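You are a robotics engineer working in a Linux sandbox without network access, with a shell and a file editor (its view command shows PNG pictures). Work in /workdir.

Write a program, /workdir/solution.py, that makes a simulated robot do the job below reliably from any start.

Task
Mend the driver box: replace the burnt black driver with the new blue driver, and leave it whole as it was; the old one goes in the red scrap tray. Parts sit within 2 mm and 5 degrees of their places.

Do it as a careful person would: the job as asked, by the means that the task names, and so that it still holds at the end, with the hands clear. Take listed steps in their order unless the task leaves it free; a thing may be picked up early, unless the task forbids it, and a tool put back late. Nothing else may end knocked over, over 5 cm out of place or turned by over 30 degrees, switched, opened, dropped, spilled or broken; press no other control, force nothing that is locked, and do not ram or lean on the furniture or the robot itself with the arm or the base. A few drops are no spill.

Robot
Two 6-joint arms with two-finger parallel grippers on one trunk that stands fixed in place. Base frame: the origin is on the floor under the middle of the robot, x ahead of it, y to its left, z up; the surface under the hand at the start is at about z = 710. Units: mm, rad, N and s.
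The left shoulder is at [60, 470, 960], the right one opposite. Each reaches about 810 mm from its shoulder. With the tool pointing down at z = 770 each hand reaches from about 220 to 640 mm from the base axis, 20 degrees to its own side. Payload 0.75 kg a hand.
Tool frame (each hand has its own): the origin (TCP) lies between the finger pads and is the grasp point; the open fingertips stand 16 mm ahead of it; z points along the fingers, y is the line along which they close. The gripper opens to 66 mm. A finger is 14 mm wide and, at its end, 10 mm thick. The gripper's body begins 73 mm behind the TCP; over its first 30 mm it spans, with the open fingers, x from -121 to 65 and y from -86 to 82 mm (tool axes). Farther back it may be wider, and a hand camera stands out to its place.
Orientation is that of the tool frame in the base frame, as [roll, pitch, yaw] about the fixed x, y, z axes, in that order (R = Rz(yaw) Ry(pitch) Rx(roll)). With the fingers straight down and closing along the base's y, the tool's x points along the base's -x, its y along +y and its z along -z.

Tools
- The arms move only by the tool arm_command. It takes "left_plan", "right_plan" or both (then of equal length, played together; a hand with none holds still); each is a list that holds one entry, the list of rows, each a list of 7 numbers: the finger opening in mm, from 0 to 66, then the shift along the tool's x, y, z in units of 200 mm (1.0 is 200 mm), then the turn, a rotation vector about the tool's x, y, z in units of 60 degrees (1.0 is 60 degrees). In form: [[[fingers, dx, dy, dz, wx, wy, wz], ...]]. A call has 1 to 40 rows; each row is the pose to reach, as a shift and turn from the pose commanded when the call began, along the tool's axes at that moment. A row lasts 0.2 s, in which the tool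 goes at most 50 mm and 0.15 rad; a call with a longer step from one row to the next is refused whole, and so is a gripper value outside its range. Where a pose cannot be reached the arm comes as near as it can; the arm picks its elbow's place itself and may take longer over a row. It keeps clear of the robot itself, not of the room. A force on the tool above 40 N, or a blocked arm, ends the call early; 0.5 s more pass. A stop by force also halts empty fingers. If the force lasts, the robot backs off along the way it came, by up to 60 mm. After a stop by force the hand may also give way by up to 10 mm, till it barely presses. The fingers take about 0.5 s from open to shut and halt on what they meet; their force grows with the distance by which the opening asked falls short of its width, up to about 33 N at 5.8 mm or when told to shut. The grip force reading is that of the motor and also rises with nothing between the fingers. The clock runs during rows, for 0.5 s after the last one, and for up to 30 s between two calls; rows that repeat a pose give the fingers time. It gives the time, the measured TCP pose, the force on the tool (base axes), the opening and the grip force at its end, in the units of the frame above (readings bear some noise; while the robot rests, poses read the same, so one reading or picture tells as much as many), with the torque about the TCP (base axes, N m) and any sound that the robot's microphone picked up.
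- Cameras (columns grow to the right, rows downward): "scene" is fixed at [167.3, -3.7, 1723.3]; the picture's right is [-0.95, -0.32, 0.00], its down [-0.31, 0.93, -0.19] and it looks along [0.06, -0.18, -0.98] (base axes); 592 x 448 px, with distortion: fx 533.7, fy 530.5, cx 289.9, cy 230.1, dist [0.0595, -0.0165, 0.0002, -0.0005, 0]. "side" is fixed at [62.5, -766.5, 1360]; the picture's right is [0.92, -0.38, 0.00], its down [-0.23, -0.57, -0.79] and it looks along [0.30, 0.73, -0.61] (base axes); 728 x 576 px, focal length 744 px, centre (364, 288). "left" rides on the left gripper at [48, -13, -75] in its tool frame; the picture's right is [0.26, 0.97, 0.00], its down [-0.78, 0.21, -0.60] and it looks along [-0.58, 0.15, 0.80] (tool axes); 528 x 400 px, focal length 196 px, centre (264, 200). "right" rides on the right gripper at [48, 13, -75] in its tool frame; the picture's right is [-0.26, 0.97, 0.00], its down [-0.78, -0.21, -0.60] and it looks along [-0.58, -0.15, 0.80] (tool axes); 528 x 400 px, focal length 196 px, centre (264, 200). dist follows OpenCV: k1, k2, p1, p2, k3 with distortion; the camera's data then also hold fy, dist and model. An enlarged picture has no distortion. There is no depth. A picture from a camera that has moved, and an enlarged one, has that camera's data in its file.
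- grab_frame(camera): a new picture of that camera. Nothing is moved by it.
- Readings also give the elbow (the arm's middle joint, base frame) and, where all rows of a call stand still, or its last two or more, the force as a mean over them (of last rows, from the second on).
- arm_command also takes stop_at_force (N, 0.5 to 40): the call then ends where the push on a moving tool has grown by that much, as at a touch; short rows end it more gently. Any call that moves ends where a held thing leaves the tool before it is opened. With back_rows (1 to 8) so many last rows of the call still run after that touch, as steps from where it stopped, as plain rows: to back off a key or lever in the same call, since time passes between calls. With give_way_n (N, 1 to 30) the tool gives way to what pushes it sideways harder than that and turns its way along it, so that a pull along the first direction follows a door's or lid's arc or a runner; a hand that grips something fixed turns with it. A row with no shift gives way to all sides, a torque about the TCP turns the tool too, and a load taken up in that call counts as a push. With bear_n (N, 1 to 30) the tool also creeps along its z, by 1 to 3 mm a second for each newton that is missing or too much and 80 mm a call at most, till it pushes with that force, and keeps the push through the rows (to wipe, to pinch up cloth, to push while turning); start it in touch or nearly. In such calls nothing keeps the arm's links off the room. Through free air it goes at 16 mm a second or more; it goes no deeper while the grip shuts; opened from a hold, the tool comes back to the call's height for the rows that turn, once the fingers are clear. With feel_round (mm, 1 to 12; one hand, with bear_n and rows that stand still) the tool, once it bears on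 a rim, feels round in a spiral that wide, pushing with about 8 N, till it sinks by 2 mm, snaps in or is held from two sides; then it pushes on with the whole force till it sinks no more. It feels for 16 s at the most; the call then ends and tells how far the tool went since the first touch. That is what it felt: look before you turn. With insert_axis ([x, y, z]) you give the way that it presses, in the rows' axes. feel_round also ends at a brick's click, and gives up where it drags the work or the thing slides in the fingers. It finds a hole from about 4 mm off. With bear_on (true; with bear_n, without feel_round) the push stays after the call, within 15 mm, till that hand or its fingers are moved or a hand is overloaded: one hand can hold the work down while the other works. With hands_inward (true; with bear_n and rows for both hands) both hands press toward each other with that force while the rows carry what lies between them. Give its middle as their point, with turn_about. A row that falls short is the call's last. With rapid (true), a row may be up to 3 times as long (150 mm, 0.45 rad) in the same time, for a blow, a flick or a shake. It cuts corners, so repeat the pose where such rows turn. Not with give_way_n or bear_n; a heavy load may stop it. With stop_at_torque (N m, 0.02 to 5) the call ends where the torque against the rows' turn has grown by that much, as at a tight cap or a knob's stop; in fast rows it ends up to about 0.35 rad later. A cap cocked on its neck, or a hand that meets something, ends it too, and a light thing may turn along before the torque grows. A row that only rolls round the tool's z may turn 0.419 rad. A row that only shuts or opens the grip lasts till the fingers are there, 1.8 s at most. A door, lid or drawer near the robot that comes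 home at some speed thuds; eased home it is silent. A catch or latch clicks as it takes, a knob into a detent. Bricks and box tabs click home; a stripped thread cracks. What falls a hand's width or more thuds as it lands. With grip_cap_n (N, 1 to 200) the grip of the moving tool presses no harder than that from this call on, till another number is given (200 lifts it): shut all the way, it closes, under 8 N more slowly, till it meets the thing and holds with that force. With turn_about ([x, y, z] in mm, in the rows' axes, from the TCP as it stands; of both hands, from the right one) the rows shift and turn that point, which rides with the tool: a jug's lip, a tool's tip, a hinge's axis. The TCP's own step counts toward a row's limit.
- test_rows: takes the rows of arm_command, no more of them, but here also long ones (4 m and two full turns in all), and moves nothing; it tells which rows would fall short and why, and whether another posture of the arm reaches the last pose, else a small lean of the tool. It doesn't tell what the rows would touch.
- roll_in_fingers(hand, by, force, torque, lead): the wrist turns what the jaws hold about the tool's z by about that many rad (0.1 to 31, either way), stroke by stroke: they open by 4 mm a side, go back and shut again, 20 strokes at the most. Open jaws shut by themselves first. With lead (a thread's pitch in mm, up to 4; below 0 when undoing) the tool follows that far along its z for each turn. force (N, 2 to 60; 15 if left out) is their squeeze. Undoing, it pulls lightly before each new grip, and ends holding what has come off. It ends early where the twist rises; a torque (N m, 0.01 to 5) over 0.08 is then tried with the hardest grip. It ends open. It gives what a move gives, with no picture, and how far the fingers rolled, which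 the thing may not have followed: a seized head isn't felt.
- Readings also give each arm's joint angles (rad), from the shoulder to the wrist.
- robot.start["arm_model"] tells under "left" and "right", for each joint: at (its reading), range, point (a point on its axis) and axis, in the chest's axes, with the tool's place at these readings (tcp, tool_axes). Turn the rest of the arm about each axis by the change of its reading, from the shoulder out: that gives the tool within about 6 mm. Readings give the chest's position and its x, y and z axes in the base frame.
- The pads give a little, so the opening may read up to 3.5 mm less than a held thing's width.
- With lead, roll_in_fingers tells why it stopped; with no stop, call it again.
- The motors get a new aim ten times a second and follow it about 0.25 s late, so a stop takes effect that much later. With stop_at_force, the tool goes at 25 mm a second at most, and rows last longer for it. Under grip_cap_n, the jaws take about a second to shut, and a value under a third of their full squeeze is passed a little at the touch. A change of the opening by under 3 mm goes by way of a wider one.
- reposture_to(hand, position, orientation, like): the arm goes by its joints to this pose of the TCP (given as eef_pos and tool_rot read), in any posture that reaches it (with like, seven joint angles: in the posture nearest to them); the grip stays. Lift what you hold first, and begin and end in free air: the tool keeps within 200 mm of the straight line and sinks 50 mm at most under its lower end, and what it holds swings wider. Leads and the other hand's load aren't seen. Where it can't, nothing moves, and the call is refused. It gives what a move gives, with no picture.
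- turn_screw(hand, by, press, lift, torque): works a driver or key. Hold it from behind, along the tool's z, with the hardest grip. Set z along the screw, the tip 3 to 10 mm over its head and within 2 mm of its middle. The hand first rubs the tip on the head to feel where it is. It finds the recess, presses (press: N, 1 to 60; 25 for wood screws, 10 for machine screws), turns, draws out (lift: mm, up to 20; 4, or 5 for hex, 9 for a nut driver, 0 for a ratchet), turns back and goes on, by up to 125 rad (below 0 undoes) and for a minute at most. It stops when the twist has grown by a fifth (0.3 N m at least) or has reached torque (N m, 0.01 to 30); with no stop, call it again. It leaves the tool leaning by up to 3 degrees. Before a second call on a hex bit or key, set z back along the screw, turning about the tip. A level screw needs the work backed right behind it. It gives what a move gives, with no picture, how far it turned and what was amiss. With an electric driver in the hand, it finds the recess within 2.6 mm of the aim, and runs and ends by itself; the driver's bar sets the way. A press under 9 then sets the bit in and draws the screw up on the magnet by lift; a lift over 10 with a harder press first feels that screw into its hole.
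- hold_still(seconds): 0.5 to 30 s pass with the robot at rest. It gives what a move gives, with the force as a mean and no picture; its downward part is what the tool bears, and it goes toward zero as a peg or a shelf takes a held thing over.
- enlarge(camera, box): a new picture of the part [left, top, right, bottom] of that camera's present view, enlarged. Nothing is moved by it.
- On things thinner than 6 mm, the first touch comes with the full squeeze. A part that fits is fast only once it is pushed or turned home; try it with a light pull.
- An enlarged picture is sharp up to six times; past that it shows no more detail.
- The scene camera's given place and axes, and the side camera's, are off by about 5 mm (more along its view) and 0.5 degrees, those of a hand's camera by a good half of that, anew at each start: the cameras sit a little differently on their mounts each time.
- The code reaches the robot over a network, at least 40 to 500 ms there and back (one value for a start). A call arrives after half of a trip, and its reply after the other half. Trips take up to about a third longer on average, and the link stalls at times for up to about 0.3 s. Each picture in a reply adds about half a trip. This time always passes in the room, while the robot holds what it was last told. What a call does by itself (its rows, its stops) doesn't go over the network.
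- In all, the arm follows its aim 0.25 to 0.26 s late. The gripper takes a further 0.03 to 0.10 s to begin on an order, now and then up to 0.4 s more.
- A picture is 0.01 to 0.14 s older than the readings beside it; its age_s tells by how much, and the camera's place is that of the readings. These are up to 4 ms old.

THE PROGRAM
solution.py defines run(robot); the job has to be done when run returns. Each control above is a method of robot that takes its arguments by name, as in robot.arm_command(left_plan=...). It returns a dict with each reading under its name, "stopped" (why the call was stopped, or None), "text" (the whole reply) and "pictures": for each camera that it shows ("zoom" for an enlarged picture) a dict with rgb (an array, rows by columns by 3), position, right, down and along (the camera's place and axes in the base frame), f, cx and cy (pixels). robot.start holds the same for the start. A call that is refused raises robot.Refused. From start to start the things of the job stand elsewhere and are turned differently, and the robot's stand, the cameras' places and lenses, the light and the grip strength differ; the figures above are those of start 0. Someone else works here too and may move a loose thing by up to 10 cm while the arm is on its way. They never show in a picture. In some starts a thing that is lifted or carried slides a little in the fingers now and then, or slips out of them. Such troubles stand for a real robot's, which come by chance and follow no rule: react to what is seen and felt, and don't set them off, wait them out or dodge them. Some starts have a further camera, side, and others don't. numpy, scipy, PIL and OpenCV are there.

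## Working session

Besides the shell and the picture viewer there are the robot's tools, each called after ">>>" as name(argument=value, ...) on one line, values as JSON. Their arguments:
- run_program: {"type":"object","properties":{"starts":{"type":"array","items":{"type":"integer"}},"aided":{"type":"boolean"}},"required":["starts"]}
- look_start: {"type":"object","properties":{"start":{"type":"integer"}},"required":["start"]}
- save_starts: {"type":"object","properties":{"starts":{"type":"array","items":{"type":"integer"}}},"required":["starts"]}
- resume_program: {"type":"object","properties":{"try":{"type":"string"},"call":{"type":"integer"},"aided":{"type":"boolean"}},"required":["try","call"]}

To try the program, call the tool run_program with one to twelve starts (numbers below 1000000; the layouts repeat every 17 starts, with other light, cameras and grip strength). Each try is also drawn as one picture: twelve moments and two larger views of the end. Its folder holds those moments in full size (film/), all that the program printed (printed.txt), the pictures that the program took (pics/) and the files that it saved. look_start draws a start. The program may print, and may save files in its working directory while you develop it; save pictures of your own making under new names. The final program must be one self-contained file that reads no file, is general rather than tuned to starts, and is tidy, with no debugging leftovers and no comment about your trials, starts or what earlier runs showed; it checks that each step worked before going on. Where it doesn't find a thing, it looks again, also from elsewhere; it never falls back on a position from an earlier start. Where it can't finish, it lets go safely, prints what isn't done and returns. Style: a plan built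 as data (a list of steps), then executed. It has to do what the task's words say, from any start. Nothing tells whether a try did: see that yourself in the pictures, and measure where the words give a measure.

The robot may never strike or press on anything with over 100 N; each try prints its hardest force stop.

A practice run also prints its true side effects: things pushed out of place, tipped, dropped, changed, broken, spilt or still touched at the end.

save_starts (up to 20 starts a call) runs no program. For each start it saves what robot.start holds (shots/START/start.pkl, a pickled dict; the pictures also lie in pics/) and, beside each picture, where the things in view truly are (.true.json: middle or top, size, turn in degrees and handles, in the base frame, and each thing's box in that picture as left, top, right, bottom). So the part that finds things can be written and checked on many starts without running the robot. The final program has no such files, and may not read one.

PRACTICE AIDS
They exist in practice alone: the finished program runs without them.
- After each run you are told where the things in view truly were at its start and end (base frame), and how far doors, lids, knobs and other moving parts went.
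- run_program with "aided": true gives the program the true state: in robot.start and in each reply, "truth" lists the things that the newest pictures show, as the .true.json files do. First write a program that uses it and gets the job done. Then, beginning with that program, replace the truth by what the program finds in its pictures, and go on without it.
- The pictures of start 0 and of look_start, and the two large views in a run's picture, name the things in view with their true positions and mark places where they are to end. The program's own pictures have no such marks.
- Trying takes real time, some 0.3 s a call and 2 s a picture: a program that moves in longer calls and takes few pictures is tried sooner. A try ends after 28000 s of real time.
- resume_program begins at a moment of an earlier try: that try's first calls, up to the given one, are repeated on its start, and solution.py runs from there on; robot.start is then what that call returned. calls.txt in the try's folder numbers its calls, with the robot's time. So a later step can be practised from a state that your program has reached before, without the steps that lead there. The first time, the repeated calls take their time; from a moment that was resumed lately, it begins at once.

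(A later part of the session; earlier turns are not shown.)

```bash
cd /workdir && cat src/a_*.py src/b_*.py src/c_*.py
```

```text
from collections import namedtuple
from copy import copy
from functools import lru_cache
from itertools import product

import cv2
import numpy as np
from scipy.spatial import ConvexHull
from scipy.spatial.transform import Rotation

# ---------------------------------------------------------------- poses (4 x 4 matrices, mm)


def turn(vector):
    return Rotation.from_rotvec(vector).as_matrix()


def turn_vector(matrix):
    return Rotation.from_matrix(matrix[:3, :3]).as_rotvec()


def pose(position=(0, 0, 0), rotation=None):
    T = np.eye(4)
    T[:3, 3] = position
    if rotation is not None:
        T[:3, :3] = rotation
    return T


def flat_pose(x, y, z, yaw=0.0):
    return pose((x, y, z), turn((0, 0, yaw)))


def inverse(T):
    return pose(-T[:3, :3].T @ T[:3, 3], T[:3, :3].T)


def apply(T, points):
    return np.asarray(points, float) @ T[:3, :3].T + T[:3, 3]


def shifted(T, shift):
    return pose(shift) @ T


def raised(T, height):
    return shifted(T, (0, 0, height))


def nudged(T, twist, about=None):
    """T shifted by twist[:3] and turned by twist[3:] (base axes) about a point, by default its origin."""
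    about = T[:3, 3] if about is None else about
    R = turn(twist[3:])
    return pose(about + twist[:3] - R @ about, R) @ T


def twist_between(A, B, point=(0, 0, 0)):
    """The shift of a point of A's frame, and the turn, that take A to B (base axes)."""
    return np.r_[apply(B, point) - apply(A, point), turn_vector(B[:3, :3] @ A[:3, :3].T)]


def between(A, B, reach, angle):
    """Evenly spaced poses after A up to B, no farther apart than reach (mm) and angle (rad)."""
    twist = twist_between(A, B)
    count = max(1, int(np.ceil(max(length(twist[:3]) / reach, length(twist[3:]) / angle))))
    return [nudged(A, twist * (k + 1) / count) for k in range(count)]


def yaw_of(T):
    return np.arctan2(T[1, 0], T[0, 0])


def length(vector):
    return float(np.linalg.norm(vector))


# ---------------------------------------------------------------- pictures and the fitting of shapes

NOTHING, YELLOW, BLUE, RED, GREEN, WHITE, DARK, METAL, HOLE, SCREEN = range(10)


def ramp(value, low, high):
    return np.clip((value - low) / (high - low), 0.0, 1.0)


def colour_shares(rgb):
    """How yellow, blue, red and green each pixel is (0 to 1), indexed by material in the last axis."""
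    r, g, b = np.moveaxis(rgb, -1, 0)
    top = np.maximum(np.maximum(r, g), b) + 12.0
    shares = np.zeros(rgb.shape[:-1] + (GREEN + 1,), np.float32)
    shares[..., YELLOW] = ramp((np.minimum(r, g) - b) / top, 0.12, 0.45) * ramp((r - g) / top, -0.25, -0.08)
    shares[..., BLUE] = ramp((b - r) / top, 0.15, 0.40) * ramp((b - g) / top, 0.02, 0.15)
    shares[..., RED] = ramp((r - g) / top, 0.20, 0.42) * ramp((g - b) / top, 0.35, 0.18)
    shares[..., GREEN] = ramp((g - r) / top, 0.06, 0.25) * ramp((g - b) / top, 0.0, 0.10)
    return shares


class View:
    """A picture with its camera."""

    def __init__(self, picture):
        self.rgb = picture["rgb"].astype(np.float32)
        self.size = np.array(self.rgb.shape[1::-1], float)
        self.eye = np.array(picture["position"], float)
        left, _, right = np.linalg.svd(np.array([picture[k] for k in ("right", "down", "along")], float))
        self.axes = left @ right
        self.focal = np.array([picture["f"], picture.get("fy", picture["f"])], float)
        self.centre = np.array([picture["cx"], picture["cy"]], float)
        self.radial = np.array(picture.get("dist", np.zeros(5)), float)[[0, 1, 4]]
        self.blurred = {}
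        self.screens = []

    def carried(self, T):
        """The same picture with its camera moved by T."""
        view = copy(self)
        view.eye, view.axes = apply(T, self.eye), self.axes @ T[:3, :3].T
        view.screens = [(shape, T @ place) for shape, place in self.screens]
        return view

    def tint(self, colour):
        """How much (0 to 1) of a colour each pixel has. DARK stands for grey that is darker than its surroundings."""
        shares = colour_shares(self.rgb)
        if colour != DARK:
            return shares[..., colour]
        light = cv2.GaussianBlur(self.rgb.max(-1), (0, 0), 0.7) + 4.0
        width = 2 * int(min(60, 0.05 * self.focal[0])) + 1
        around = cv2.blur(cv2.morphologyEx(light, cv2.MORPH_CLOSE, np.ones((2 * width + 1,) * 2)), (width, width))
        return ramp(light / around, 0.7, 0.45) * (1 - shares.max(-1))

    def unhidden(self, bodies=(), above=-np.inf):
        """1 for each pixel that shows neither the camera's own fingers nor what the bodies have above a height."""
        columns, rows = np.meshgrid(*(np.arange(2.0, n, 4.0) for n in self.size))
        rays = self.rays(np.stack([columns.ravel(), rows.ravel()], 1))
        free = np.ones(len(rays), np.float32)
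        for group, lowest in ((self.screens, -np.inf), (list(bodies), above)):
            if group:
                depth = cast_all(group, self.eye, rays)[0]
                free[np.isfinite(depth) & (self.eye[2] + np.minimum(depth, 1e5) * rays[:, 2] > lowest)] = 0
        return cv2.resize(free.reshape(rows.shape), self.rgb.shape[1::-1], interpolation=cv2.INTER_LINEAR).round()

    def stretch(self, xy):
        r2 = (xy ** 2).sum(-1, keepdims=True)
        return 1 + r2 * (self.radial[0] + r2 * (self.radial[1] + r2 * self.radial[2]))

    def project(self, points):
        local = (np.asarray(points, float) - self.eye) @ self.axes.T
        depth = np.maximum(local[..., 2], 1e-3)
        xy = np.clip(local[..., :2] / depth[..., None], -8, 8)
        return xy * self.stretch(np.clip(xy, -0.9, 0.9)) * self.focal + self.centre, depth

    def rays(self, pixels):
        """Directions whose multiples by a depth lead from the eye to what the pixels show."""
        xy = seen = (np.asarray(pixels, float) - self.centre) / self.focal
        for _ in range(4 if self.radial.any() else 0):
            xy = seen / self.stretch(xy)
        return xy @ self.axes[:2] + self.axes[2]

    def on_level(self, pixels, z):
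        rays = self.rays(pixels)
        return self.eye + rays * ((z - self.eye[2]) / rays[..., 2:])

    def inside(self, pixels, margin=0.0):
        return np.all((pixels >= margin) & (pixels <= self.size - margin), -1)

    def sample(self, pixels, blur=0.0):
        blur = round(2 * blur) / 2
        if blur not in self.blurred:
            self.blurred[blur] = cv2.GaussianBlur(self.rgb, (0, 0), blur) if blur else self.rgb
        return sample_image(self.blurred[blur], pixels)


def sample_image(image, pixels):
    grid = (pixels.reshape(-1, 2) - 0.5).astype(np.float32)
    padded = np.zeros((-(-len(grid) // 512) * 512, 2), np.float32)
    padded[:len(grid)] = grid
    values = cv2.remap(image, padded.reshape(-1, 512, 2), None, cv2.INTER_LINEAR, borderMode=cv2.BORDER_REPLICATE)
    return values.reshape(len(padded), -1)[:len(grid)].reshape(pixels.shape[:-1] + image.shape[2:])


class Shape:
    """Blocks (x0, x1, y0, y1, z0, z1, material, traced) and convex hulls (corners, material, traced edges).

    Points along the traced edges are looked for in pictures; the rest only hides what lies behind it.
    """

    def __init__(self, blocks=(), hulls=(), spacing=1.0):
        self.blocks = list(blocks)
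        table = np.array([b[:7] for b in self.blocks], float).reshape(-1, 7)
        self.low, self.high = table[:, 0:6:2], table[:, 1:6:2]
        self.materials = table[:, 6].astype(int)
        self.hulls = [(np.unique(ConvexHull(c).equations.round(6), axis=0), m) for c, m, _ in hulls]
        lines = [line for b in self.blocks if b[7] for line in block_edges(b)]
        lines += [(c[i], c[j]) for c, _, edges in hulls for i, j in edges]
        corners = np.vstack([self.low, self.high] + [c for c, _, _ in hulls])
        self.corners = np.array(list(product(*zip(corners.min(0), corners.max(0)))))
        self.middle = self.corners.mean(0)
        self.lines = np.array(lines, float).reshape(-1, 2, 3)
        spans = self.lines[:, 1] - self.lines[:, 0]
        counts = np.maximum(1, np.round(np.linalg.norm(spans, axis=1) / spacing)).astype(int)
        self.line_of = np.repeat(np.arange(len(counts)), counts)
        self.place_on_line = np.arange(counts.sum()) - np.repeat(np.cumsum(counts) - counts, counts)
        self.share = (self.place_on_line + 0.5) / counts[self.line_of]
        self.points = self.lines[self.line_of, 0] + self.share[:, None] * spans[self.line_of]
        self.steps = (spans / counts[:, None])[self.line_of]

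    def cast(self, T, eye, rays):
        """Depth, material and face number of the first surface along each ray."""
        start = apply(inverse(T), eye).astype(np.float32)
        rays = (rays @ T[:3, :3]).astype(np.float32)
        rays[np.abs(rays) < 1e-7] = 1e-7
        each = np.arange(len(rays))
        depth = np.full(len(rays), np.inf)
        material, face = np.zeros(len(rays), int), np.zeros(len(rays), int)
        if self.blocks:
            entries, leave = [], np.inf
            for k in range(3):
                a = (self.low[:, k] - start[k]).astype(np.float32) / rays[:, k, None]
                b = (self.high[:, k] - start[k]).astype(np.float32) / rays[:, k, None]
                entries.append(np.minimum(a, b))
                leave = np.minimum(leave, np.maximum(a, b))
            enter = np.maximum(np.maximum(entries[0], entries[1]), entries[2])
            enter[(enter > leave) | (enter < 0)] = np.inf
            first = enter.argmin(1)
            depth = enter[each, first].astype(float)
            hit = np.isfinite(depth)
            material = self.materials[first] * hit
            face = (1 + np.argmax([e[each, first] for e in entries], 0)) * hit
        for planes, stuff in self.hulls:
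            slope = rays @ planes[:, :3].T
            crossing = -(planes[:, :3] @ start + planes[:, 3]) / np.where(np.abs(slope) < 1e-9, 1e-9, slope)
            entering = np.where(slope < 0, crossing, -np.inf)
            enter = entering.max(1)
            hit = (enter <= np.where(slope >= 0, crossing, np.inf).min(1)) & (enter > 0) & (enter < depth)
            depth[hit], material[hit], face[hit] = enter[hit], stuff, 4 + entering.argmax(1)[hit]
        return depth, material, face


def block_edges(block):
    spans = [block[0:2], block[2:4], block[4:6]]
    if spans[2][1] - spans[2][0] < 0.2:
        spans[2] = spans[2][1:]
    for axis in range(3):
        if len(spans[axis]) == 2:
            for rest in product(*(spans[k] for k in range(3) if k != axis)):
                yield [rest[:axis] + (end,) + rest[axis:] for end in spans[axis]]


def cast_all(bodies, eye, rays):
    depth, material, face = bodies[0][0].cast(bodies[0][1], eye, rays)
    for shape, T in bodies[1:]:
        d, m, f = shape.cast(T, eye, rays)
        nearer = d < depth
        depth[nearer], material[nearer], face[nearer] = d[nearer], m[nearer], f[nearer]
    return depth, material, face


Edges = namedtuple("Edges", "view index normals behind ahead")
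Match = namedtuple("Match", "view index normals pixels weights expected")
Fit = namedtuple("Fit", "pose share count")


def visible_edges(shape, T, view, others, creases=True):
    """The shape's edge points that the view shows clearly, with the materials on their two sides.

    Creases, the edges within one material, are easily mistaken for one another from afar.
    """
    points = apply(T, shape.points)
    pixels, depth = view.project(points)
    along = view.project(points + 0.1 * shape.steps @ T[:3, :3].T)[0] - pixels
    pitch = 10 * np.linalg.norm(along, axis=1) + 1e-6
    every = np.ceil(4.0 / pitch).astype(int)
    index = np.flatnonzero(view.inside(pixels, 4) & (depth > 15) & (shape.place_on_line % every == every // 2))
    pixels, depth = pixels[index], depth[index]
    normals = along[index, ::-1] * (-10, 10) / pitch[index, None]
    probes = pixels + np.array([-1.8, -0.3, 0.3, 1.8])[:, None, None] * normals
    hits = cast_all([(shape, T)] + view.screens + list(others), view.eye, view.rays(probes.reshape(-1, 2)))
    far, material, face = (h.reshape(4, -1) for h in hits)
    far = np.minimum(far, 1e5)
    label = material * 64 + face
    slack = 0.4 + 2.5 * depth / view.focal[0]
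    clear = (label[0] == label[1]) & (label[2] == label[3]) & (label[1] != label[2])
    clear &= np.abs(np.minimum(far[1], far[2]) - depth) < slack
    clear &= (material[1] != SCREEN) & (material[2] != SCREEN)
    clear &= (material[1] != material[2]) | (np.isin(material[1], (BLUE, WHITE)) & creases)
    clear &= np.isin(material[1:3], (NOTHING, METAL)).sum(0) < 2
    return Edges(view, index[clear], normals[clear], material[1][clear], material[2][clear])


BRIGHTNESS = np.array([0, 1, 0, 0, 0, 2, -2, 0, -1, 0])


def edge_scores(profiles, behind, ahead):
    """How well each place along a colour profile passes from the one material to the other."""
    shares = colour_shares(profiles)
    light = np.log(profiles.mean(-1) + 12.0)
    rise = light[:, 4:] - light[:, :-4]
    total, terms = np.zeros(rise.shape), np.zeros(len(rise))
    for material, sign in ((behind, -1), (ahead, 1)):
        tinted = (material >= YELLOW) & (material <= GREEN) & (behind != ahead)
        own = shares[np.arange(len(shares)), :, np.where(tinted, material, 0)]
        total += sign * (own[:, 4:] - own[:, :-4])
        terms += tinted
    order = np.sign(BRIGHTNESS[ahead] - BRIGHTNESS[behind])
    total += np.tanh(2.5 * order[:, None] * rise)
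    terms += order != 0
    plain = terms == 0
    total[plain] = 0.6 * np.tanh(3.0 * np.abs(rise[plain]))
    return total / np.maximum(terms, 1)[:, None]


def match_edges(shape, T, edges, reach):
    """Look for each edge point across its edge, up to reach (mm) away."""
    view = edges.view
    pixels, depth = view.project(apply(T, shape.points[edges.index]))
    radius = np.maximum(2.5, reach * view.focal[0] / depth)
    step = float(np.clip(np.median(radius) / 10, 0.8, 4.0))
    half = int(min(24, np.ceil(radius.max() / step))) + 2
    offsets = step * np.arange(-half, half + 1)
    line = pixels[:, None] + offsets[:, None] * edges.normals[:, None]
    aside = step * edges.normals[:, None, ::-1] * (1.3, -1.3)
    blur = 0.5 * step if step > 1 else 0.0
    profiles = sum(view.sample(line + k * aside, blur) for k in (-1, 0, 1)) / 3
    slope = np.linalg.norm(profiles[:, 2:] - profiles[:, :-2], axis=-1)
    peak = (slope[:, 1:-1] >= slope[:, :-2]) & (slope[:, 1:-1] > slope[:, 2:]) & (slope[:, 1:-1] > 3)
    distance = np.abs(offsets[2:-2]) / radius[:, None]
    score = edge_scores(profiles, edges.behind, edges.ahead)
    rated = score * peak * (distance <= 1) * (1 - 0.5 * distance ** 2) * view.inside(line[:, 2:-2], 2)
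    each, best = np.arange(len(rated)), rated.argmax(1)
    a, b, c = (slope[each, best + k] for k in range(3))
    found = offsets[best + 2] + step * np.clip(0.5 * (c - a) / np.maximum(2 * b - a - c, 1e-6), -0.5, 0.5)
    good = rated[each, best] > 0.12
    pixels = pixels + found[:, None] * edges.normals
    weights = np.minimum(1.0, 1.5 * score[each, best]) / step ** 2
    return Match(view, edges.index[good], edges.normals[good], pixels[good], weights[good], len(good))


def edge_errors(points, match):
    pixels, depth = match.view.project(points)
    return ((pixels - match.pixels) * match.normals).sum(1), depth


def fit_shape(shape, T, views, reaches, leeway, others=(), prior=None, pivot=None):
    """Move a shape till its edges lie on the pictures' edges.

    reaches: the search distances (mm) of the rounds. leeway: the shift (mm) and the turn about the pivot (rad)
    by which the pose may differ from the prior one. others: (shape, pose) pairs that may hide it or lie behind it.
    """
    prior = T if prior is None else prior
    centre = shape.middle if pivot is None else apply(inverse(prior), pivot)
    stiffness = np.diag(1.0 / np.asarray(leeway, float) ** 2)
    probe = np.array([0.05] * 3 + [5e-4] * 3)
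    agreeing = expected = 0
    for reach in reaches:
        edges = [e for e in (visible_edges(shape, T, v, others, reach <= 1) for v in views) if len(e.index)]
        matches = [match_edges(shape, T, e, reach) for e in edges]
        expected = sum(m.expected for m in matches)
        for scale in (0.6, 0.4, 0.3, 0.25, 0.2):
            about = apply(T, centre)
            moved = [nudged(T, twist, about) for twist in np.diag(probe)]
            normal, pull, agreeing = stiffness.copy(), stiffness @ twist_between(T, prior, centre), 0
            for m in matches:
                local = shape.points[m.index]
                error, depth = edge_errors(apply(T, local), m)
                slopes = np.stack([edge_errors(apply(M, local), m)[0] - error for M in moved], 1) / probe
                per_mm = m.view.focal[0] / depth
                width = np.maximum(0.6, scale * reach * per_mm)
                weights = m.weights / (1 + (error / width) ** 2) ** 2 / (1 + (0.15 * per_mm) ** 2)
                normal += slopes.T @ (slopes * weights[:, None])
                pull -= slopes.T @ (weights * error)
                agreeing += int((np.abs(error) < np.maximum(0.9, 0.25 * per_mm)).sum())
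            T = nudged(T, np.linalg.solve(normal, pull), about)
    return Fit(T, agreeing / max(expected, 1), agreeing)


Pattern = namedtuple("Pattern", "colour points plain")


def pattern(colour, coloured, plain, spacing=12.0):
    """Strokes (strings of points) on a thing that have a colour, and strokes on or by it that lack it."""
    groups = []
    for strokes in (coloured, plain):
        legs = [(a, b) for stroke in strokes for a, b in zip(np.array(stroke, float), np.array(stroke[1:], float))]
        groups.append(np.vstack([np.linspace(a, b, int(length(b - a) / spacing) + 1, False) for a, b in legs]))
    return Pattern(colour, np.vstack(groups), np.repeat((0, 1), [len(group) for group in groups]))


def find_pattern(wanted, view, z, middle, reach, yaws, hidden_by=(), count=1, cell=5.0):
    """The best places (score up to 1, pose) for a pattern that stands at the height z within reach of middle."""
    margin = int(np.linalg.norm(wanted.points[:, :2], axis=1).max() / cell) + 2
    xs, ys = (m + cell * np.arange(-int(r / cell) - margin, int(r / cell) + margin + 1) for m, r in zip(middle, reach))
    grid = np.stack(np.meshgrid(xs, ys, [0.0], indexing="ij"), -1)[:, :, 0]
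    free = view.unhidden(hidden_by, z + wanted.points[:, 2].min())
    layers = np.dstack([view.tint(wanted.colour) * free, free])
    heights, level_of = np.unique(np.round(wanted.points[:, 2] / 7) * 7, return_inverse=True)
    maps = []
    for height in heights:
        pixels, depth = view.project(grid + (0, 0, z + height))
        shown = np.float32(view.inside(pixels) & (depth > 20))[..., None]
        maps.append(cv2.GaussianBlur(sample_image(layers, pixels) * shown, (0, 0), 0.8))
    nx, ny = len(xs) - 2 * margin, len(ys) - 2 * margin
    scores = np.zeros((len(yaws), nx, ny), np.float32)
    for score, yaw in zip(scores, yaws):
        cells = np.round(apply(flat_pose(0, 0, 0, yaw), wanted.points)[:, :2] / cell).astype(int) + margin
        sums = np.zeros((2, nx, ny, 2), np.float32)
        for (i, j), level, plain in zip(cells, level_of, wanted.plain):
            sums[plain] += maps[level][i:i + nx, j:j + ny]
        tinted, seen = np.moveaxis(sums / np.bincount(wanted.plain)[:, None, None, None], -1, 0)
        score += (tinted[0] / (seen[0] + 0.01) - tinted[1] / (seen[1] + 0.01)) * np.sqrt(seen.min(0))
    found = []
    for _ in range(count):
        k, i, j = np.unravel_index(scores.argmax(), scores.shape)
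        found.append((float(scores[k, i, j]), flat_pose(xs[margin + i], ys[margin + j], z, yaws[k])))
        scores[:, max(0, i - margin // 2):i + margin // 2, max(0, j - margin // 2):j + margin // 2] = -1
    return found


def small_spots(view, colour, z, hidden_by=()):
    """Where (at the height z) the view shows a patch of a colour that is as large as a driver, and how surely."""
    tint = view.tint(colour) * view.unhidden(hidden_by, z + 2)
    patches = cv2.morphologyEx((tint > 0.3).astype(np.uint8), cv2.MORPH_CLOSE, np.ones((3, 3), np.uint8))
    count, labels, _, middles = cv2.connectedComponentsWithStats(patches)
    amounts = np.bincount(labels.ravel(), tint.ravel(), count)
    spots = []
    for middle, amount in zip(middles[1:] + 0.5, amounts[1:]):
        point = view.on_level(middle, z)
        depth = view.project(point)[1]
        area = amount * depth ** 3 / length(point - view.eye) / view.focal.prod()
        if depth > 20 and 15 < area < 1100:
            spots.append((min(1.0, area / 120), point))
    return spots


class Likeness:
    """Compares the colours about a point of a view with those that a shape would show there."""

    def __init__(self, view, point, radius, colours, hidden_by=()):
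        middle, depth = view.project(point)
        steps = np.linspace(-1, 1, 36) * radius * view.focal[0] / depth
        self.view, self.colours = view, colours
        self.pixels = middle + np.stack(np.meshgrid(steps, steps), -1).reshape(-1, 2)
        self.rays = view.rays(self.pixels)
        layers = np.dstack([view.tint(colour) for colour in colours] + [view.unhidden(hidden_by, point[2] + 2)])
        layers[..., :-1] *= layers[..., -1:]
        self.layers = cv2.GaussianBlur(layers, (0, 0), max(0.5, 0.3 * (steps[1] - steps[0])))

    def sample(self, pixels):
        return sample_image(self.layers, pixels) * self.view.inside(pixels)[:, None]

    def rate(self, shape, T, slide=False):
        """The overlap (0 to 1) of the colours, and the pose. With slide, the first colour's middles are matched."""
        material = shape.cast(T, self.view.eye, self.rays)[1]
        drawn = material[:, None] == np.array(self.colours)
        seen = self.sample(self.pixels)
        if slide and drawn[:, 0].any() and seen[:, 0].sum() > 1:
            shift = np.average(self.pixels, 0, seen[:, 0]) - self.pixels[drawn[:, 0]].mean(0)
            seen = self.sample(self.pixels + shift)
            middle = apply(T, shape.middle)
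            T = shifted(T, self.view.on_level(self.view.project(middle)[0] + shift, middle[2]) - middle)
        counted = material != SCREEN
        drawn, seen = (drawn * seen[:, -1:])[counted], seen[counted, :-1]
        common, either = np.minimum(drawn, seen).sum(0), np.maximum(drawn, seen).sum(0)
        return float(np.average(common / (either + 3), weights=np.sqrt(either + 1))), T


# ---------------------------------------------------------------- the things of the job (mm)

TABLE_Z = 710.0
BOARD_Z = TABLE_Z + 42.0
TRAY_FLOOR = 4.0
SLOTS = (-57.0, -19.0, 19.0, 57.0)
SEAT_Z = 3.0
PIN_LENGTH = 5.9
SINK_MIDDLE = 1.05
DRIVER_HEIGHT = 24.75
HOOD_HEIGHT = 35.0


def driver_blocks(burnt=False, pins=True):
    """A driver stands on the tips of its pins; its yellow end points along -x."""
    sink, board = (DARK, DARK) if burnt else (BLUE, RED)
    blocks = [(-11.95, 11.95, -9, 9, 8.4, 9.9, board, True),
              (-11.95, -6.85, -9, 9, 9.9, 9.95, YELLOW, True),
              (-11, -7.4, -1.8, 1.8, 9.9, 11.2, SCREEN, False),
              (-5.85, 7.95, -6.46, 6.46, 9.9, 13.4, sink, True)]
    blocks += [(-5.85, 7.95, y - 0.68, y + 0.68, 13.4, DRIVER_HEIGHT, sink, True) for y in np.linspace(-5.78, 5.78, 5)]
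    for y in (-6.35, 6.35):
        blocks.append((-10.2, 10.2, y - 1.27, y + 1.27, PIN_LENGTH, 8.4, DARK, True))
        if pins:
            blocks.append((-9.3, 9.3, y - 0.4, y + 0.4, 0, PIN_LENGTH, SCREEN, False))
    return blocks


def placed(blocks, x, y, z):
    return [tuple(np.add(b[:6], (x, x, y, y, z, z))) + b[6:] for b in blocks]


@lru_cache
def box_shape(drivers):
    """The box's origin is the middle of its board. drivers: "good", "unknown" or None for each slot."""
    blocks = [(-55, 55, -100, 100, -42, -1.6, METAL, False), (-49.8, 49.8, -94.6, 94.6, -1.6, 0, GREEN, True)]
    blocks += [(-20.3, 20.3, y - 2.1, y + 2.1, 0, 8.2, DARK, True) for y in (-78.6, 78.6)]
    for y, driver in zip(SLOTS, drivers):
        slot = [(-18.1, -12.95, -9.6, 9.6, 0, 0.05, YELLOW, True),
                (33.15, 43.05, -13, 3.9, 0, 8.75, WHITE, True),
                (34, 43, 8, 17, 0, 11.3, SCREEN, False)]
        slot += [(-11.5, 11.5, row - 2.3, row + 2.3, 0, 8.55, DARK, True) for row in (-6.35, 6.35)]
        if driver == "unknown":
            slot.append((-12.5, 12.5, -9.5, 9.5, 8.6, SEAT_Z + DRIVER_HEIGHT, SCREEN, False))
        elif driver:
            slot += placed(driver_blocks(pins=False), 0, 0, SEAT_Z)
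        blocks += placed(slot, 0, y, 0)
    return Shape(blocks)


def hood_blocks():
    slots = [(-15, 15, y - 2, y + 2, HOOD_HEIGHT, HOOD_HEIGHT + 0.03, HOLE, True) for y in range(-70, 71, 10)]
    return [(-24, 24, -85, 85, 0, HOOD_HEIGHT, WHITE, True)] + slots


def finger_shape(opening, material=DARK):
    """The last 30 mm of both fingers, about the point between their pads."""
    hulls = []
    for side in (-1, 1):
        corners = []
        for back in (0, 30):
            front, rear = 4.94 + 0.19 * back, -4.94 - 0.36 * back
            inner, outer = opening / 2 - 0.17 + 0.106 * back, opening / 2 + 1.51 + 0.458 * back
            outline = ((front, inner), (front, outer), (rear, outer), (rear, inner))
            corners += [(x, side * (y + 0.011 * x), 16 - back + 0.043 * x) for x, y in outline]
        edges = [(i, (i + 1) % 4) for i in range(4)] + [(i, i + 4) for i in range(4)]
        hulls.append((np.array(corners), material, edges))
    return Shape(hulls=hulls)


def finger_screen(opening):
    """All that the fingers may hide from their own camera."""
    hulls = []
    for side in (-1, 1):
        corners = []
        for back, inner, outer, front, rear in ((-0.6, -0.6, 2.2, 5.4, -5.6), (30, 2.2, 16.5, 11.2, -17),
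                                                (45, 3.5, 36, 19, -40), (70, 5, 50, 24, -70)):
            corners += [(x, side * (opening / 2 + y), 16 - back) for x in (front, rear) for y in (inner, outer)]
        hulls += [(np.array(corners[k:k + 8]), SCREEN, []) for k in (0, 4, 8)]
    return Shape(hulls=hulls)


def tray_shape(x, y, height):
    walls = [(s * x - 1.5, s * x + 1.5, -y, y, 0, height, METAL, False) for s in (-1, 1)]
    walls += [(-x, x, s * y - 1.5, s * y + 1.5, 0, height, METAL, False) for s in (-1, 1)]
    return Shape(walls + [(-x, x, -y, y, 0, TRAY_FLOOR, METAL, False)])


SCRAP_TRAY = tray_shape(48.5, 53.5, 25)
SPARES_TRAY = tray_shape(38.5, 43.5, 9)
NEW_DRIVER = Shape(driver_blocks(), spacing=0.5)
BURNT_DRIVER = Shape(driver_blocks(burnt=True), spacing=0.5)
HOOD = Shape(hood_blocks())
CLOSED_BOX = Shape(box_shape((None,) * 4).blocks + hood_blocks())


def ring(x, y, z):
    return [(x, y, z), (-x, y, z), (-x, -y, z), (x, -y, z), (x, y, z)]


def on_leaflet(*points):
    """Points of the leaflet's sheet, each given by how far it is to the left and up from the middle of its foot."""
    return [(up * np.sin(LEAFLET_LEAN), left, up * np.cos(LEAFLET_LEAN)) for left, up in points]


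LEAFLET_LEAN = 0.468
BOX_PATTERN = pattern(GREEN, [[(28, -90, 0), (-45, -90, 0), (-45, 90, 0), (28, 90, 0)], [(-32, -85, 0), (-32, 85, 0)],
                              [(47, -90, 0), (47, 90, 0)]],
                      [ring(60, 105, 0), ring(14, 76, HOOD_HEIGHT), [(38, -62, 7), (38, 60, 7)]])
HOOD_PATTERN = pattern(DARK, [ring(8, 68, HOOD_HEIGHT)], [ring(22, 82, HOOD_HEIGHT)], 7.0)
SCRAP_PATTERN = pattern(RED, [ring(44, 49, 25), ring(30, 35, 14)], [ring(60, 65, 25), ring(60, 65, 0)], 8.0)
SPARES_PATTERN = pattern(GREEN, [ring(35, 40, 7), ring(20, 25, 7)], [ring(47, 52, 7)], 8.0)
LEAFLET_PATTERN = pattern(
    GREEN, [on_leaflet((178, 215), (90, 188)), on_leaflet((165, 232), (85, 212)), on_leaflet((42, 212), (-46, 187)),
            on_leaflet((-88, 207), (-178, 183)), on_leaflet((174, 82), (48, 43), (28, 86)),
            on_leaflet((-18, 29), (-183, 29), (-183, 104), (-18, 104), (-18, 29))],
    [on_leaflet((195, 150), (-195, 150)), on_leaflet((195, 285), (-195, 285)), on_leaflet((3, 15), (3, 130)),
     on_leaflet((155, 110), (55, 82)), on_leaflet((-35, 66), (-170, 66)), on_leaflet((190, 45), (90, 15)),
     on_leaflet((200, 20), (200, 270)), on_leaflet((-202, 20), (-202, 270))])
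LEAFLET = Shape(hulls=[(np.array([(x, y, z) for x, z in ((-12, 0), (134, 285), (200, 0)) for y in (-220, 220)]),
                        SCREEN, [])])


def resting(axis, degrees):
    """A driver's pose when it has rolled over by an angle and lies on a level surface."""
    R = turn(np.radians(degrees) * np.array(axis))
    corners = np.array([corner for b in driver_blocks() for corner in product(b[0:2], b[2:4], b[4:6])]) @ R.T
    return pose((*-(R @ (0, 0, 14))[:2], -corners[:, 2].min()), R)


UPRIGHT = np.eye(4)
LYING = [resting((1, 0, 0), 99.7), resting((1, 0, 0), -99.7), resting((0, 1, 0), 105), resting((0, 1, 0), -112.3)]
PROPPED = [resting(axis, degrees) for axis in ((1, 0, 0), (0, 1, 0)) for degrees in (-74, 74)]
UPSIDE_DOWN = resting((1, 0, 0), 180)
```

```bash
cd /workdir && cat src/d_*.py src/e_*.py src/f_*.py src/g_*.py
```

```text
# ---------------------------------------------------------------- the arms' kinematics

DOWN = np.diag([-1.0, 1.0, -1.0])


def pointing_down(heading=0.0, tilt=0.0):
    """A tool orientation: the hand camera looks along heading, and tilt swings the fingers that way too."""
    return turn((0, 0, heading)) @ DOWN @ turn((0, -tilt, 0))


class Chain:
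    """An arm with a ball wrist, elbow up. Its joints: swing, shoulder, elbow, forearm roll, wrist, hand roll."""

    FLANGE = turn((0, -np.pi / 2, 0)) @ DOWN

    def __init__(self, start, side):
        model = start["arm_model"][side]
        chest = pose(start["chest position"], np.array(start["chest axes"], float).T)
        _, shoulder, _, elbow, _, wrist, _ = apply(chest, model["point"])
        self.shoulder = shoulder
        self.upper_arm, self.forearm = length(elbow - shoulder), length(wrist - elbow)
        self.hand = length(apply(chest, model["tcp"]) - wrist)
        self.most_bend, self.most_roll = model["range"][5][1], model["range"][6][1]

    def span(self, T):
        return T[..., :3, 3] - self.hand * T[..., :3, 2] - self.shoulder

    def joints(self, T):
        """The joint angles for one tool pose or an array of them."""
        x, y, z = np.moveaxis(self.span(T), -1, 0)
        a, b = self.upper_arm, self.forearm
        elbow = np.arccos(np.clip((x * x + y * y + z * z - a * a - b * b) / (2 * a * b), -1, 0.9995))
        swing = np.arctan2(y, x)
        shoulder = -np.arctan2(z, np.hypot(x, y)) - np.arctan2(b * np.sin(elbow), a + b * np.cos(elbow))
        forearm = Rotation.from_euler("ZY", np.stack([swing, shoulder + elbow], -1)).as_matrix()
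        M = np.swapaxes(forearm, -1, -2) @ T[..., :3, :3] @ self.FLANGE.T
        wrist = np.arctan2(M[..., 1, 0], -M[..., 2, 0]), np.arccos(np.clip(M[..., 0, 0], -1, 1))
        return np.stack([swing, shoulder, elbow, *wrist, np.arctan2(M[..., 0, 1], M[..., 0, 2])], -1)

    def forward(self, joints):
        """The tool's pose and its Jacobian (mm, rad)."""
        R, point, axes, points = np.eye(3), self.shoulder, [], []
        links = (0, self.upper_arm, self.forearm, 0, 0, self.hand)
        for axis, angle, link in zip(np.eye(3)[[2, 1, 1, 0, 1, 0]], joints, links):
            axes.append(R @ axis)
            points.append(point)
            R = R @ turn(axis * angle)
            point = point + link * R[:, 0]
        return pose(point, R @ self.FLANGE), np.hstack([np.cross(axes, point - np.array(points)), axes]).T

    def strain(self, T):
        """0 for an easy pose, 1 at the bounds of what the arm does well, more beyond them."""
        span = np.linalg.norm(self.span(T), axis=-1)
        _, _, _, twist, bend, roll = np.moveaxis(self.joints(T), -1, 0)
        full = self.upper_arm + self.forearm
        return np.max([(span - full + 66) / 52, (290 - span) / 80, (np.abs(twist) - 0.8) / 0.7,
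                       (0.7 - bend) / 0.4, (bend - self.most_bend + 0.4) / 0.28,
                       (np.abs(roll) - self.most_roll + 0.6) / 0.42, np.zeros_like(span)], axis=0)


# ---------------------------------------------------------------- one arm with its gripper and camera

OPEN, SHUT = 66.0, 0.0


class Trouble(Exception):
    """Something did not go as meant."""


class Hand:
    """Moves the fingers to poses in the room as the hand's own camera sees it.

    The joints are soft and stick, so each rests somewhere in a band about its aim. The middles and widths of the
    bands are learnt from the readings, and the aim runs ahead of each joint by what that joint lags.
    """

    HALF_BANDS = np.array([3.0, 20.0, 5.0, 3.5, 5.5, 3.5]) * 1e-3
    STIFFNESS = np.array([100.0, 150.0, 170.0, 80.0, 80.0, 15.0]) * 1e3

    def __init__(self, robot, side):
        self.robot, self.side = robot, side
        self.chain = Chain(robot.start, side)
        self.take_readings(robot.start)
        self.camera = View(robot.start["pictures"][side]).carried(inverse(self.reading))
        self.aim = self.reading.copy()
        self.opening = min(OPEN, self.width)
        self.fingers = pose((3.7, 0.0, -1.5))
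        self.fingers_found = False
        self.bias = np.zeros(6)
        self.play = np.stack([np.zeros(6), self.HALF_BANDS], 1)
        self.doubt = np.array([np.diag([0.02, 0.2 * half]) ** 2 for half in self.HALF_BANDS])
        self.heard = ""

    def take_readings(self, reply):
        own = {key[len(self.side) + 1:]: value for key, value in reply.items() if key.startswith(self.side + "_")}
        self.reading = pose(own["eef_pos"], Rotation.from_euler("xyz", own["tool_rot"]).as_matrix())
        self.joints = self.chain.joints(self.reading)
        self.width = own["grip_width"]

    @property
    def pose(self):
        """Where the fingers are in the room: the reading, put right by what the camera has shown."""
        return self.as_seen(self.reading)

    def as_seen(self, reading):
        return nudged(reading @ self.fingers, self.bias)

    def as_read(self, T):
        """What the arm reads with the fingers at a pose, or at each of an array of poses."""
        T = np.array(T)
        T[..., :3, :3] = turn(-self.bias[3:]) @ T[..., :3, :3]
        T[..., :3, 3] -= self.bias[:3]
        return T @ inverse(self.fingers)

    def correct(self, change):
        """Take in that the fingers, and all that their camera has just shown, really lie off by a change."""
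        self.bias = twist_between(self.reading @ self.fingers, change @ self.pose)

    def look(self, points=None):
        """A picture from the hand's camera; with points, an enlarged one of the part that holds them."""
        if points is None:
            picture = self.robot.grab_frame(camera=self.side)["pictures"][self.side]
        else:
            picture = enlarged(self.robot, self.side, self.camera.carried(self.pose @ inverse(self.fingers)), points)
        view = View(picture).carried(self.pose @ inverse(self.reading @ self.fingers))
        view.screens = [(finger_screen(self.width), self.pose)]
        return view

    def find_fingers(self):
        """The camera sits a little differently each time; its picture of the open fingers tells how."""
        view = self.look(apply(self.pose, list(product((-16, 12), (-46, 46), (-12, 24)))))
        view.screens = []
        fit = fit_shape(finger_shape(self.width), self.pose, [view], (7, 5, 3, 2, 1, 0.6), [3] * 3 + [0.004] * 3)
        if fit.share > 0.65:
            self.fingers, self.fingers_found = self.fingers @ inverse(self.pose) @ fit.pose, True

    def send(self, aims, opening):
        """Command a string of aims, cut into such rows and calls as the robot takes."""
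        rows = [T for A, B in zip([self.aim] + aims, aims) for T in between(A, B, 48.0, 0.145)]
        self.opening, self.heard = float(opening), ""
        for first in range(0, len(rows), 40):
            batch = rows[first:first + 40]
            steps = [inverse(self.aim) @ aim for aim in batch]
            plan = [[self.opening, *(s[:3, 3] / 200).tolist(), *(turn_vector(s) / np.radians(60)).tolist()]
                    for s in steps]
            reply = self.robot.arm_command(**{self.side + "_plan": [plan]})
            self.take_readings(reply)
            self.heard += " ".join(line for line in reply["text"].splitlines() if line.startswith("heard"))
            self.aim = batch[-1]
            if reply["stopped"]:
                self.aim = self.reading
                angles = Rotation.from_matrix(self.aim[:3, :3]).as_euler("xyz")
                self.take_readings(self.robot.reposture_to(hand=self.side, position=self.aim[:3, 3].tolist(),
                                                           orientation=angles.tolist()))
                raise Trouble(f"the {self.side} arm {reply['stopped']}")

    def move(self, *poses, opening=None, pace=40.0, push=0.0, touching=False):
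        """Go through poses in straight lines, by pace (mm) a row, then build up a push (N, upward) on the last."""
        last, setout = self.reading, self.joints
        heading, extreme, aims = np.zeros(6), setout, []
        for goal in map(self.as_read, poses):
            for T in between(last, goal, pace, min(0.13, pace / 150)):
                joints = self.chain.joints(T)
                turned = np.abs(joints - extreme) > 1e-3
                heading = np.where(turned, np.sign(joints - extreme), heading)
                extreme = np.where(turned, joints, extreme)
                J = self.chain.forward(joints)[1]
                aims.append(nudged(T, J @ (heading * self.play[:, 1] - self.play[:, 0])))
            last = goal
        if push:
            aims += between(aims[-1], nudged(aims[-1], J @ (J[2] * push / self.STIFFNESS)), 2.5, 0.02)
        self.send(aims + aims[-1:] * (1 if pace < 15 else 3), self.opening if opening is None else opening)
        if not touching:
            self.learn_play(heading, length(self.joints - setout))

    def learn_play(self, heading, travel):
        lag = self.joints - self.chain.joints(self.aim)
        for j in range(6):
            self.doubt[j] += np.diag([0.03 * travel + 3e-4, 0.1 * travel * self.HALF_BANDS[j] + 1e-4]) ** 2
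            sense = np.array([1.0, -heading[j]])
            noise = 3e-3 + (0 if heading[j] else self.play[j, 1])
            gain = self.doubt[j] @ sense / (sense @ self.doubt[j] @ sense + noise ** 2)
            self.play[j] += gain * (lag[j] - sense @ self.play[j])
            self.doubt[j] -= np.outer(gain, sense @ self.doubt[j])
        self.play[:, 1] = np.clip(self.play[:, 1], 0.6 * self.HALF_BANDS, 1.6 * self.HALF_BANDS)

    def descend(self, goal):
        """Come straight down to a pose; where the sticking joints leave the fingers off it, do so again."""
        lead = np.zeros(3)
        for _ in range(3):
            self.move(shifted(goal, lead), pace=5)
            miss = (self.pose - goal)[:3, 3]
            if length(miss * (1, 1, 0.6)) < 1.3:
                break
            lead -= 0.7 * np.clip(miss, -4, 4)
            self.move(raised(goal, 12), pace=8)
        else:
            self.move(shifted(goal, lead), pace=5)

    def ease(self):
        """Stop pushing: aim each joint at the middle of its band, where it gives way to both sides alike."""
        self.move(self.pose, pace=10, touching=True)

    def grip(self, opening):
        self.ease()
        self.send([self.aim] * 4, opening)


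def enlarged(robot, camera, view, points):
    """A sharper picture of the part of a camera's view that holds the points."""
    pixels = np.clip(view.project(points)[0], 0, view.size)
    share = np.clip((np.ptp(pixels, axis=0) / view.size).max(), 1 / 6, 0.95)
    half = np.floor(share * view.size / 2)
    middle = np.round(np.clip((pixels.min(0) + pixels.max(0)) / 2, half, view.size - half))
    return robot.enlarge(camera=camera, box=[int(v) for v in np.r_[middle - half, middle + half]])["pictures"]["zoom"]


# ---------------------------------------------------------------- what is known of the bench

Grasp = namedtuple("Grasp", "pose width opening cost firm")


def grasp_pose(pad, heading, tilt):
    """The fingers' pose that has the place 5 mm behind their tips at the point pad."""
    return pose(pad, pointing_down(heading, tilt)) @ pose((0, 0, -11))


def driver_grasps():
    """By the heat sink from above, or by the board from below. Those across the fins are firm enough to plug."""
    grasps = []
    for quarter, degrees in product(range(4), range(-60, 61, 5)):
        heading, tilt, lengthwise = quarter * np.pi / 2, np.radians(degrees), quarter % 2
        height = 11.4 + lengthwise + 5 * np.cos(tilt) + 5.5 * abs(np.sin(tilt))
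        cost = (degrees / 35) ** 2 + 0.3 * lengthwise
        for shy in (0.0, 3.5) if abs(degrees) > 30 else (0.0,):
            pad = (SINK_MIDDLE, 0, height) - shy * np.sign(tilt) * turn((0, 0, heading))[:, 0]
            firm = not lengthwise and not shy and abs(degrees) <= 35
            grasps.append(Grasp(grasp_pose(pad, heading, tilt), 12.9 + lengthwise, 24.0, cost + shy / 5, firm))
        if degrees % 10 == 0:
            below = grasp_pose((0, 0, 9.0), heading, np.pi + tilt)
            grasps.append(Grasp(below, 18.0 + 6 * lengthwise, 36.0, cost + 2, False))
    return grasps


def hood_grasps():
    return [Grasp(grasp_pose((0, 0, 23), heading, np.radians(degrees)), 48.0, OPEN, (degrees / 35) ** 2, True)
            for heading in (np.pi / 2, -np.pi / 2) for degrees in range(-40, 41, 5)]


class Part:
    """A thing that gets carried. It is plugged into the box, lies loose at a pose, is held, or is lost."""

    def __init__(self, name, shape, colours, grasps, rests, hover, touch, leeway):
        self.name, self.shape, self.colours, self.grasps, self.rests = name, shape, colours, grasps, rests
        self.hover, self.touch, self.leeway = hover, touch, leeway
        self.home = None
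        self.plugged = False
        self.pose = self.last_pose = None
        self.hand = self.grasp = self.hold = None


def solid(T, x0, x1, y0, y1, z0, z1):
    low, high = np.array([x0, y0, z0], float), np.array([x1, y1, z1], float)
    return T @ pose((low + high) / 2), (high - low) / 2


def over(shape, T, point):
    return bool(np.all(np.abs(apply(inverse(T), point)[:2]) < shape.corners[-1, :2]))


class Bench:
    def __init__(self):
        self.box = self.scrap_tray = self.spares_tray = self.leaflet = None
        self.slots = ("unknown",) * 4
        self.table = np.zeros((0, 2))
        driver = driver_grasps(), [UPRIGHT] + LYING + PROPPED + [UPSIDE_DOWN], 40.0, 6.4, (1.3, 0.8, 0.05, 0.05, 0.05)
        self.hood = Part("hood", HOOD, (DARK,), hood_grasps(), [UPRIGHT], 45.0, 8.2, (1.3, 1.3, 0.025, 0.04, 0.015))
        self.burnt = Part("burnt driver", BURNT_DRIVER, (DARK, YELLOW), *driver)
        self.spare = Part("new driver", NEW_DRIVER, (BLUE, RED, YELLOW), *driver)
        self.parts = (self.hood, self.burnt, self.spare)
        self.hood.home, self.hood.plugged = np.eye(4), True

    def pose_of(self, part):
        if part.hand:
            return part.hand.pose @ part.hold
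        return self.box @ part.home if part.plugged and self.box is not None else part.pose

    def trays(self):
        trays = (SCRAP_TRAY, self.scrap_tray), (SPARES_TRAY, self.spares_tray)
        return [(shape, T) for shape, T in trays if T is not None]

    def support(self, point):
        """The height of the surface under a point."""
        if over(CLOSED_BOX, self.box, point):
            return BOARD_Z
        return TABLE_Z + TRAY_FLOOR * any(over(shape, T, point) for shape, T in self.trays())

    def known_parts(self, without):
        return [(p, self.pose_of(p)) for p in self.parts if p is not without and self.pose_of(p) is not None]

    def held(self):
        return [(part.shape, self.pose_of(part)) for part in self.parts if part.hand]

    def bodies(self, without=None):
        """Shapes with their poses, for telling what hides what in a picture. The box comes first."""
        bodies = [(box_shape(self.slots), self.box)] + [(p.shape, T) for p, T in self.known_parts(without)]
        return bodies + self.trays() + ([(LEAFLET, self.leaflet)] if self.leaflet is not None else [])

    def solids(self, without=None):
        """Blocks (pose, half sizes) that a hand has to keep clear of. The table comes first."""
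        solids = [solid(np.eye(4), -500, 1500, -999, 999, 0, TABLE_Z), solid(np.eye(4), -500, 185, -999, 999, 0, 835)]
        if self.box is None:
            return solids
        solids += [solid(self.box, -56, 56, -101, 101, -42, 0), solid(self.box, -21, 44, -81, 81, 0, 11.5)]
        solids += [solid(self.box, -12, 12, y - 9, y + 9, 0, 28) for y, driver in zip(SLOTS, self.slots) if driver]
        for part, T in self.known_parts(without):
            if not part.hand:
                solids.append((T @ pose(part.shape.middle), np.ptp(part.shape.corners, axis=0) / 2 + 2))
        for shape, T in self.trays():
            solids += [solid(T, *np.add(block[:6], (-3, 3, -3, 3, -9, 0.5))) for block in shape.blocks]
        if self.leaflet is not None:
            solids.append(solid(self.leaflet @ pose(rotation=turn((0, LEAFLET_LEAN, 0))), -10, 200, -222, 222, 0, 310))
        return solids


# ---------------------------------------------------------------- choosing hands, grasps and ways

Carry = namedtuple("Carry", "hand grasp place final")
HOVER = 30.0
REGRASP_COST = 4.0


@lru_cache
def hand_points(opening):
    """Points all over the hand (x, y, z, the room each needs, the further room it likes to have)."""
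    points = []
    for back, side in product((0, 4, 9, 15, 22, 30, 40, 50, 60), (-1, 1)):
        xs = np.linspace(-5 - 0.4 * back, 5 + 0.19 * back + max(0.0, 0.4 * (back - 35)), 3)
        points += [(x, side * (opening / 2 + y), 16 - back) for x in xs for y in (0.1 * back, 1.7 + 0.46 * back)]
    points += product((-38, 26), np.linspace(-84, 84, 7), (-72, -95))
    points += [(x, y, z) for x, z in ((42, -80), (56, -74), (63, -85)) for y in (-20, 0, 20)]
    points += [(x, y, z) for x, z in ((-70, -105), (-110, -90), (-121, -106), (-78, -135)) for y in (-22, 0, 22)]
    points += product((-35, 35), (-40, 40), (-135, -180, -225))
    points = np.array(points, np.float32)
    back = np.minimum(16 - points[:, 2:], 110)
    return np.hstack([points, 0.5 + 0.06 * back, 2.5 + 0.15 * back])


def part_points(part, T=np.eye(4), room=3.0):
    """The same for the outline of a part at a pose."""
    spans = [np.linspace(a, b, int((b - a) / 25) + 2) for a, b in zip(part.shape.corners[0], part.shape.corners[-1])]
    points = apply(T, list(product(*spans)))
    return np.hstack([points, np.full((len(points), 2), (room, 12.0))])


def room_left(poses, points, solids):
    """For each pose: below 0 if the points would hit a solid, 1 if they have all the room they like."""
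    poses, points = np.asarray(poses, np.float32), np.asarray(points, np.float32)
    extent = np.linalg.norm(points[:, :3], axis=1).max() + 25
    least = np.ones(len(poses), np.float32)
    for T, half in solids:
        local = inverse(T).astype(np.float32) @ poses
        near = np.flatnonzero(((np.abs(local[:, :3, 3]) - half).max(1) < extent) & (least >= 0))
        for batch in np.array_split(near, len(near) // 2000 + 1):
            gaps = np.abs(local[batch, :3, :3] @ points[:, :3].T + local[batch, :3, 3:]) - np.float32(half)[:, None]
            least[batch] = np.minimum(least[batch], ((gaps.max(1) - points[:, 3]) / points[:, 4]).min(1, initial=1))
    return least


def efforts(hand, poses, opening, solids):
    """How hard each pose of the fingers is to take up from above; infinite if it can't be."""
    cost = np.full(len(poses), np.inf)
    able = np.flatnonzero(poses[:, 2, 2] < -0.45)
    if len(able):
        reads = hand.as_read(poses[able])
        strain = np.maximum(hand.chain.strain(reads), hand.chain.strain(raised(reads, HOVER)))
        able, strain = able[strain <= 1], strain[strain <= 1]
        room = room_left(poses[able], hand_points(opening), solids)
        cost[able] = np.where(room < 0, np.inf, 2 * strain ** 2 + 2 * (1 - room) ** 2 + 1 + poses[able, 2, 2])
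    return cost


def grasp_efforts(hand, places, grasps, solids):
    """The efforts of holding a part at each place (rows) with each grasp (columns)."""
    costs = np.empty((len(places), len(grasps)))
    for opening in {grasp.opening for grasp in grasps}:
        columns = [k for k, grasp in enumerate(grasps) if grasp.opening == opening]
        poses = np.array(places)[:, None] @ np.array([grasps[k].pose for k in columns])
        costs[:, columns] = efforts(hand, poses.reshape(-1, 4, 4), opening, solids).reshape(len(places), -1)
    return costs


def free_places(bench, part, rests=(UPRIGHT,), most=20):
    """Poses for a part on free spots of the table near the box."""
    spots = bench.table[np.argsort(np.linalg.norm(bench.table - bench.box[:2, 3], axis=1))]
    poses = np.array([[flat_pose(x, y, TABLE_Z, yaw) for yaw in np.radians(range(0, 360, 30))] for x, y in spots])
    if not len(poses):
        return []
    room = room_left(poses.reshape(-1, 4, 4), part_points(part, room=15.0), bench.solids(part)[1:])
    free = room.reshape(len(spots), -1) >= 0
    if part is bench.hood:
        for end in (-55, 55):
            ends = (poses @ (0, end, 0, 1))[..., None, :2]
            free &= np.linalg.norm(ends - spots, axis=-1).min(-1) < 25
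    free[np.cumsum(free.any(1)) > most] = False
    return [T @ rest for T in poses[free] for rest in rests]


def plan_carry(bench, hands, part, goals, goal_costs=0.0, plug=False):
    """The first carry of the cheapest way to bring a part to one of the goals, with stops to change the grip."""
    solids, start = bench.solids(part), bench.pose_of(part)
    grasps = part.grasps + ([part.grasp._replace(pose=inverse(part.hold))] if part.hand else [])
    own, weak = np.array([g.cost for g in grasps]), np.where([g.firm for g in grasps], 0, np.inf)

    def table(places):
        return np.array([grasp_efforts(hand, places, grasps, solids) for hand in hands])

    if part.hand:
        take = np.full((len(hands), len(grasps)), np.inf)
        take[hands.index(part.hand), -1] = 0
    else:
        take = table([start])[:, 0] + own + (weak if part.plugged else 0)
    finish = table(goals) + np.reshape(goal_costs, (-1, 1)) + (weak + own if plug else 0)
    places, onward = list(goals), finish
    if (take + finish.min(1)).min() > REGRASP_COST + 1 and np.isfinite(take).any():
        stops = free_places(bench, part, [UPRIGHT] if start[2, 2] > 0.7 else part.rests[:5], 24)
        if stops:
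            at_stops = table(stops)
            places += stops
            for _ in range(3):
                from_stop = (at_stops + own + onward.min(1)[:, None]).min((0, 2))
                onward = np.concatenate([finish, at_stops + from_stop[:, None] + REGRASP_COST], 1)
    total = take[:, None] + onward
    if not np.isfinite(total.min()):
        raise Trouble(f"no hand can carry the {part.name} from where it is")
    h, p, g = np.unravel_index(total.argmin(), total.shape)
    return Carry(hands[h], grasps[g], places[p], p < len(goals))


def plan_lookout(bench, hands, point, distance, facing=None):
    """A hand and a pose from which its camera has a point in the free part of its picture."""
    angles = list(product(np.radians(range(-180, 180, 15)), np.radians(range(-20, 50, 10))))
    costs, choices = [], []
    for hand in hands:
        eye = apply(inverse(hand.fingers), hand.camera.eye)
        seen = eye + distance * (0.9 * hand.camera.axes[2] - 0.42 * hand.camera.axes[1])
        poses = np.array([pose(point, pointing_down(*pair)) @ pose(-seen) for pair in angles])
        askew = 0 if facing is None else 3 * (1 - np.cos(np.array(angles)[:, 0] - facing))
        turning = 0.1 * np.abs(hand.chain.joints(hand.as_read(poses)) - hand.joints).max(1)
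        costs += list(efforts(hand, poses, OPEN, bench.solids()) + askew + turning + 3 * (1 + poses[:, 2, 2]))
        choices += [(hand, T) for T in poses]
    if not np.isfinite(min(costs)):
        raise Trouble("no hand can get a view of the place")
    return choices[int(np.argmin(costs))]


def plan_way(bench, hand, goal, load=None, opening=None):
    """Poses that lead the fingers up from where they are, over all things and down to a goal."""
    points = hand_points(round(max(hand.width, opening or 0)))
    if load:
        points = np.vstack([points, part_points(load, load.hold)])
    solids, ends, ways = bench.solids(load), (hand.pose, goal), []
    for level, pull_in in product((BOARD_Z + 55, BOARD_Z + 110, BOARD_Z + 190), (0, 70, 150)):
        tops = [raised(T, max(0.0, level - apply(T, points[:, :3])[:, 2].min())) for T in ends]
        knots = [hand.chain.joints(hand.as_read(T)) for T in tops]
        if pull_in:
            inward = [hand.chain.shoulder[:2] - T[:2, 3] for T in tops]
            near = [shifted(T, (*(pull_in * way / length(way)), 0)) for T, way in zip(tops, inward)]
            knots[1:1] = [hand.chain.joints(hand.as_read(T)) for T in near]
        way = [ends[0], tops[0]]
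        for a, b in zip(knots, knots[1:]):
            count = int(np.ceil(np.abs((b - a) * (4.5, 4.5, 3.5, 2, 2, 1.1)).max() / 0.26)) + 1
            way += [hand.as_seen(hand.chain.forward(q)[0]) for q in np.linspace(a, b, count + 1)[1:-1]]
        way += [tops[1], goal]
        dense = np.array([T for A, B in zip(way, way[1:]) for T in between(A, B, 12.0, 0.1)])
        apart = np.min([np.abs(dense - T)[:, :3] @ (60, 60, 60, 1) for T in ends], axis=0).max(1)
        room = room_left(dense[apart > 20], points, solids).min(initial=1)
        ways.append((min(room, 0.4), -len(ways), way[1:]))
        if room >= 0.4:
            break
    room, _, way = max(ways, key=lambda entry: entry[:2])
    if room < -0.3:
        raise Trouble(f"the {hand.side} hand has no free way")
    return way
```

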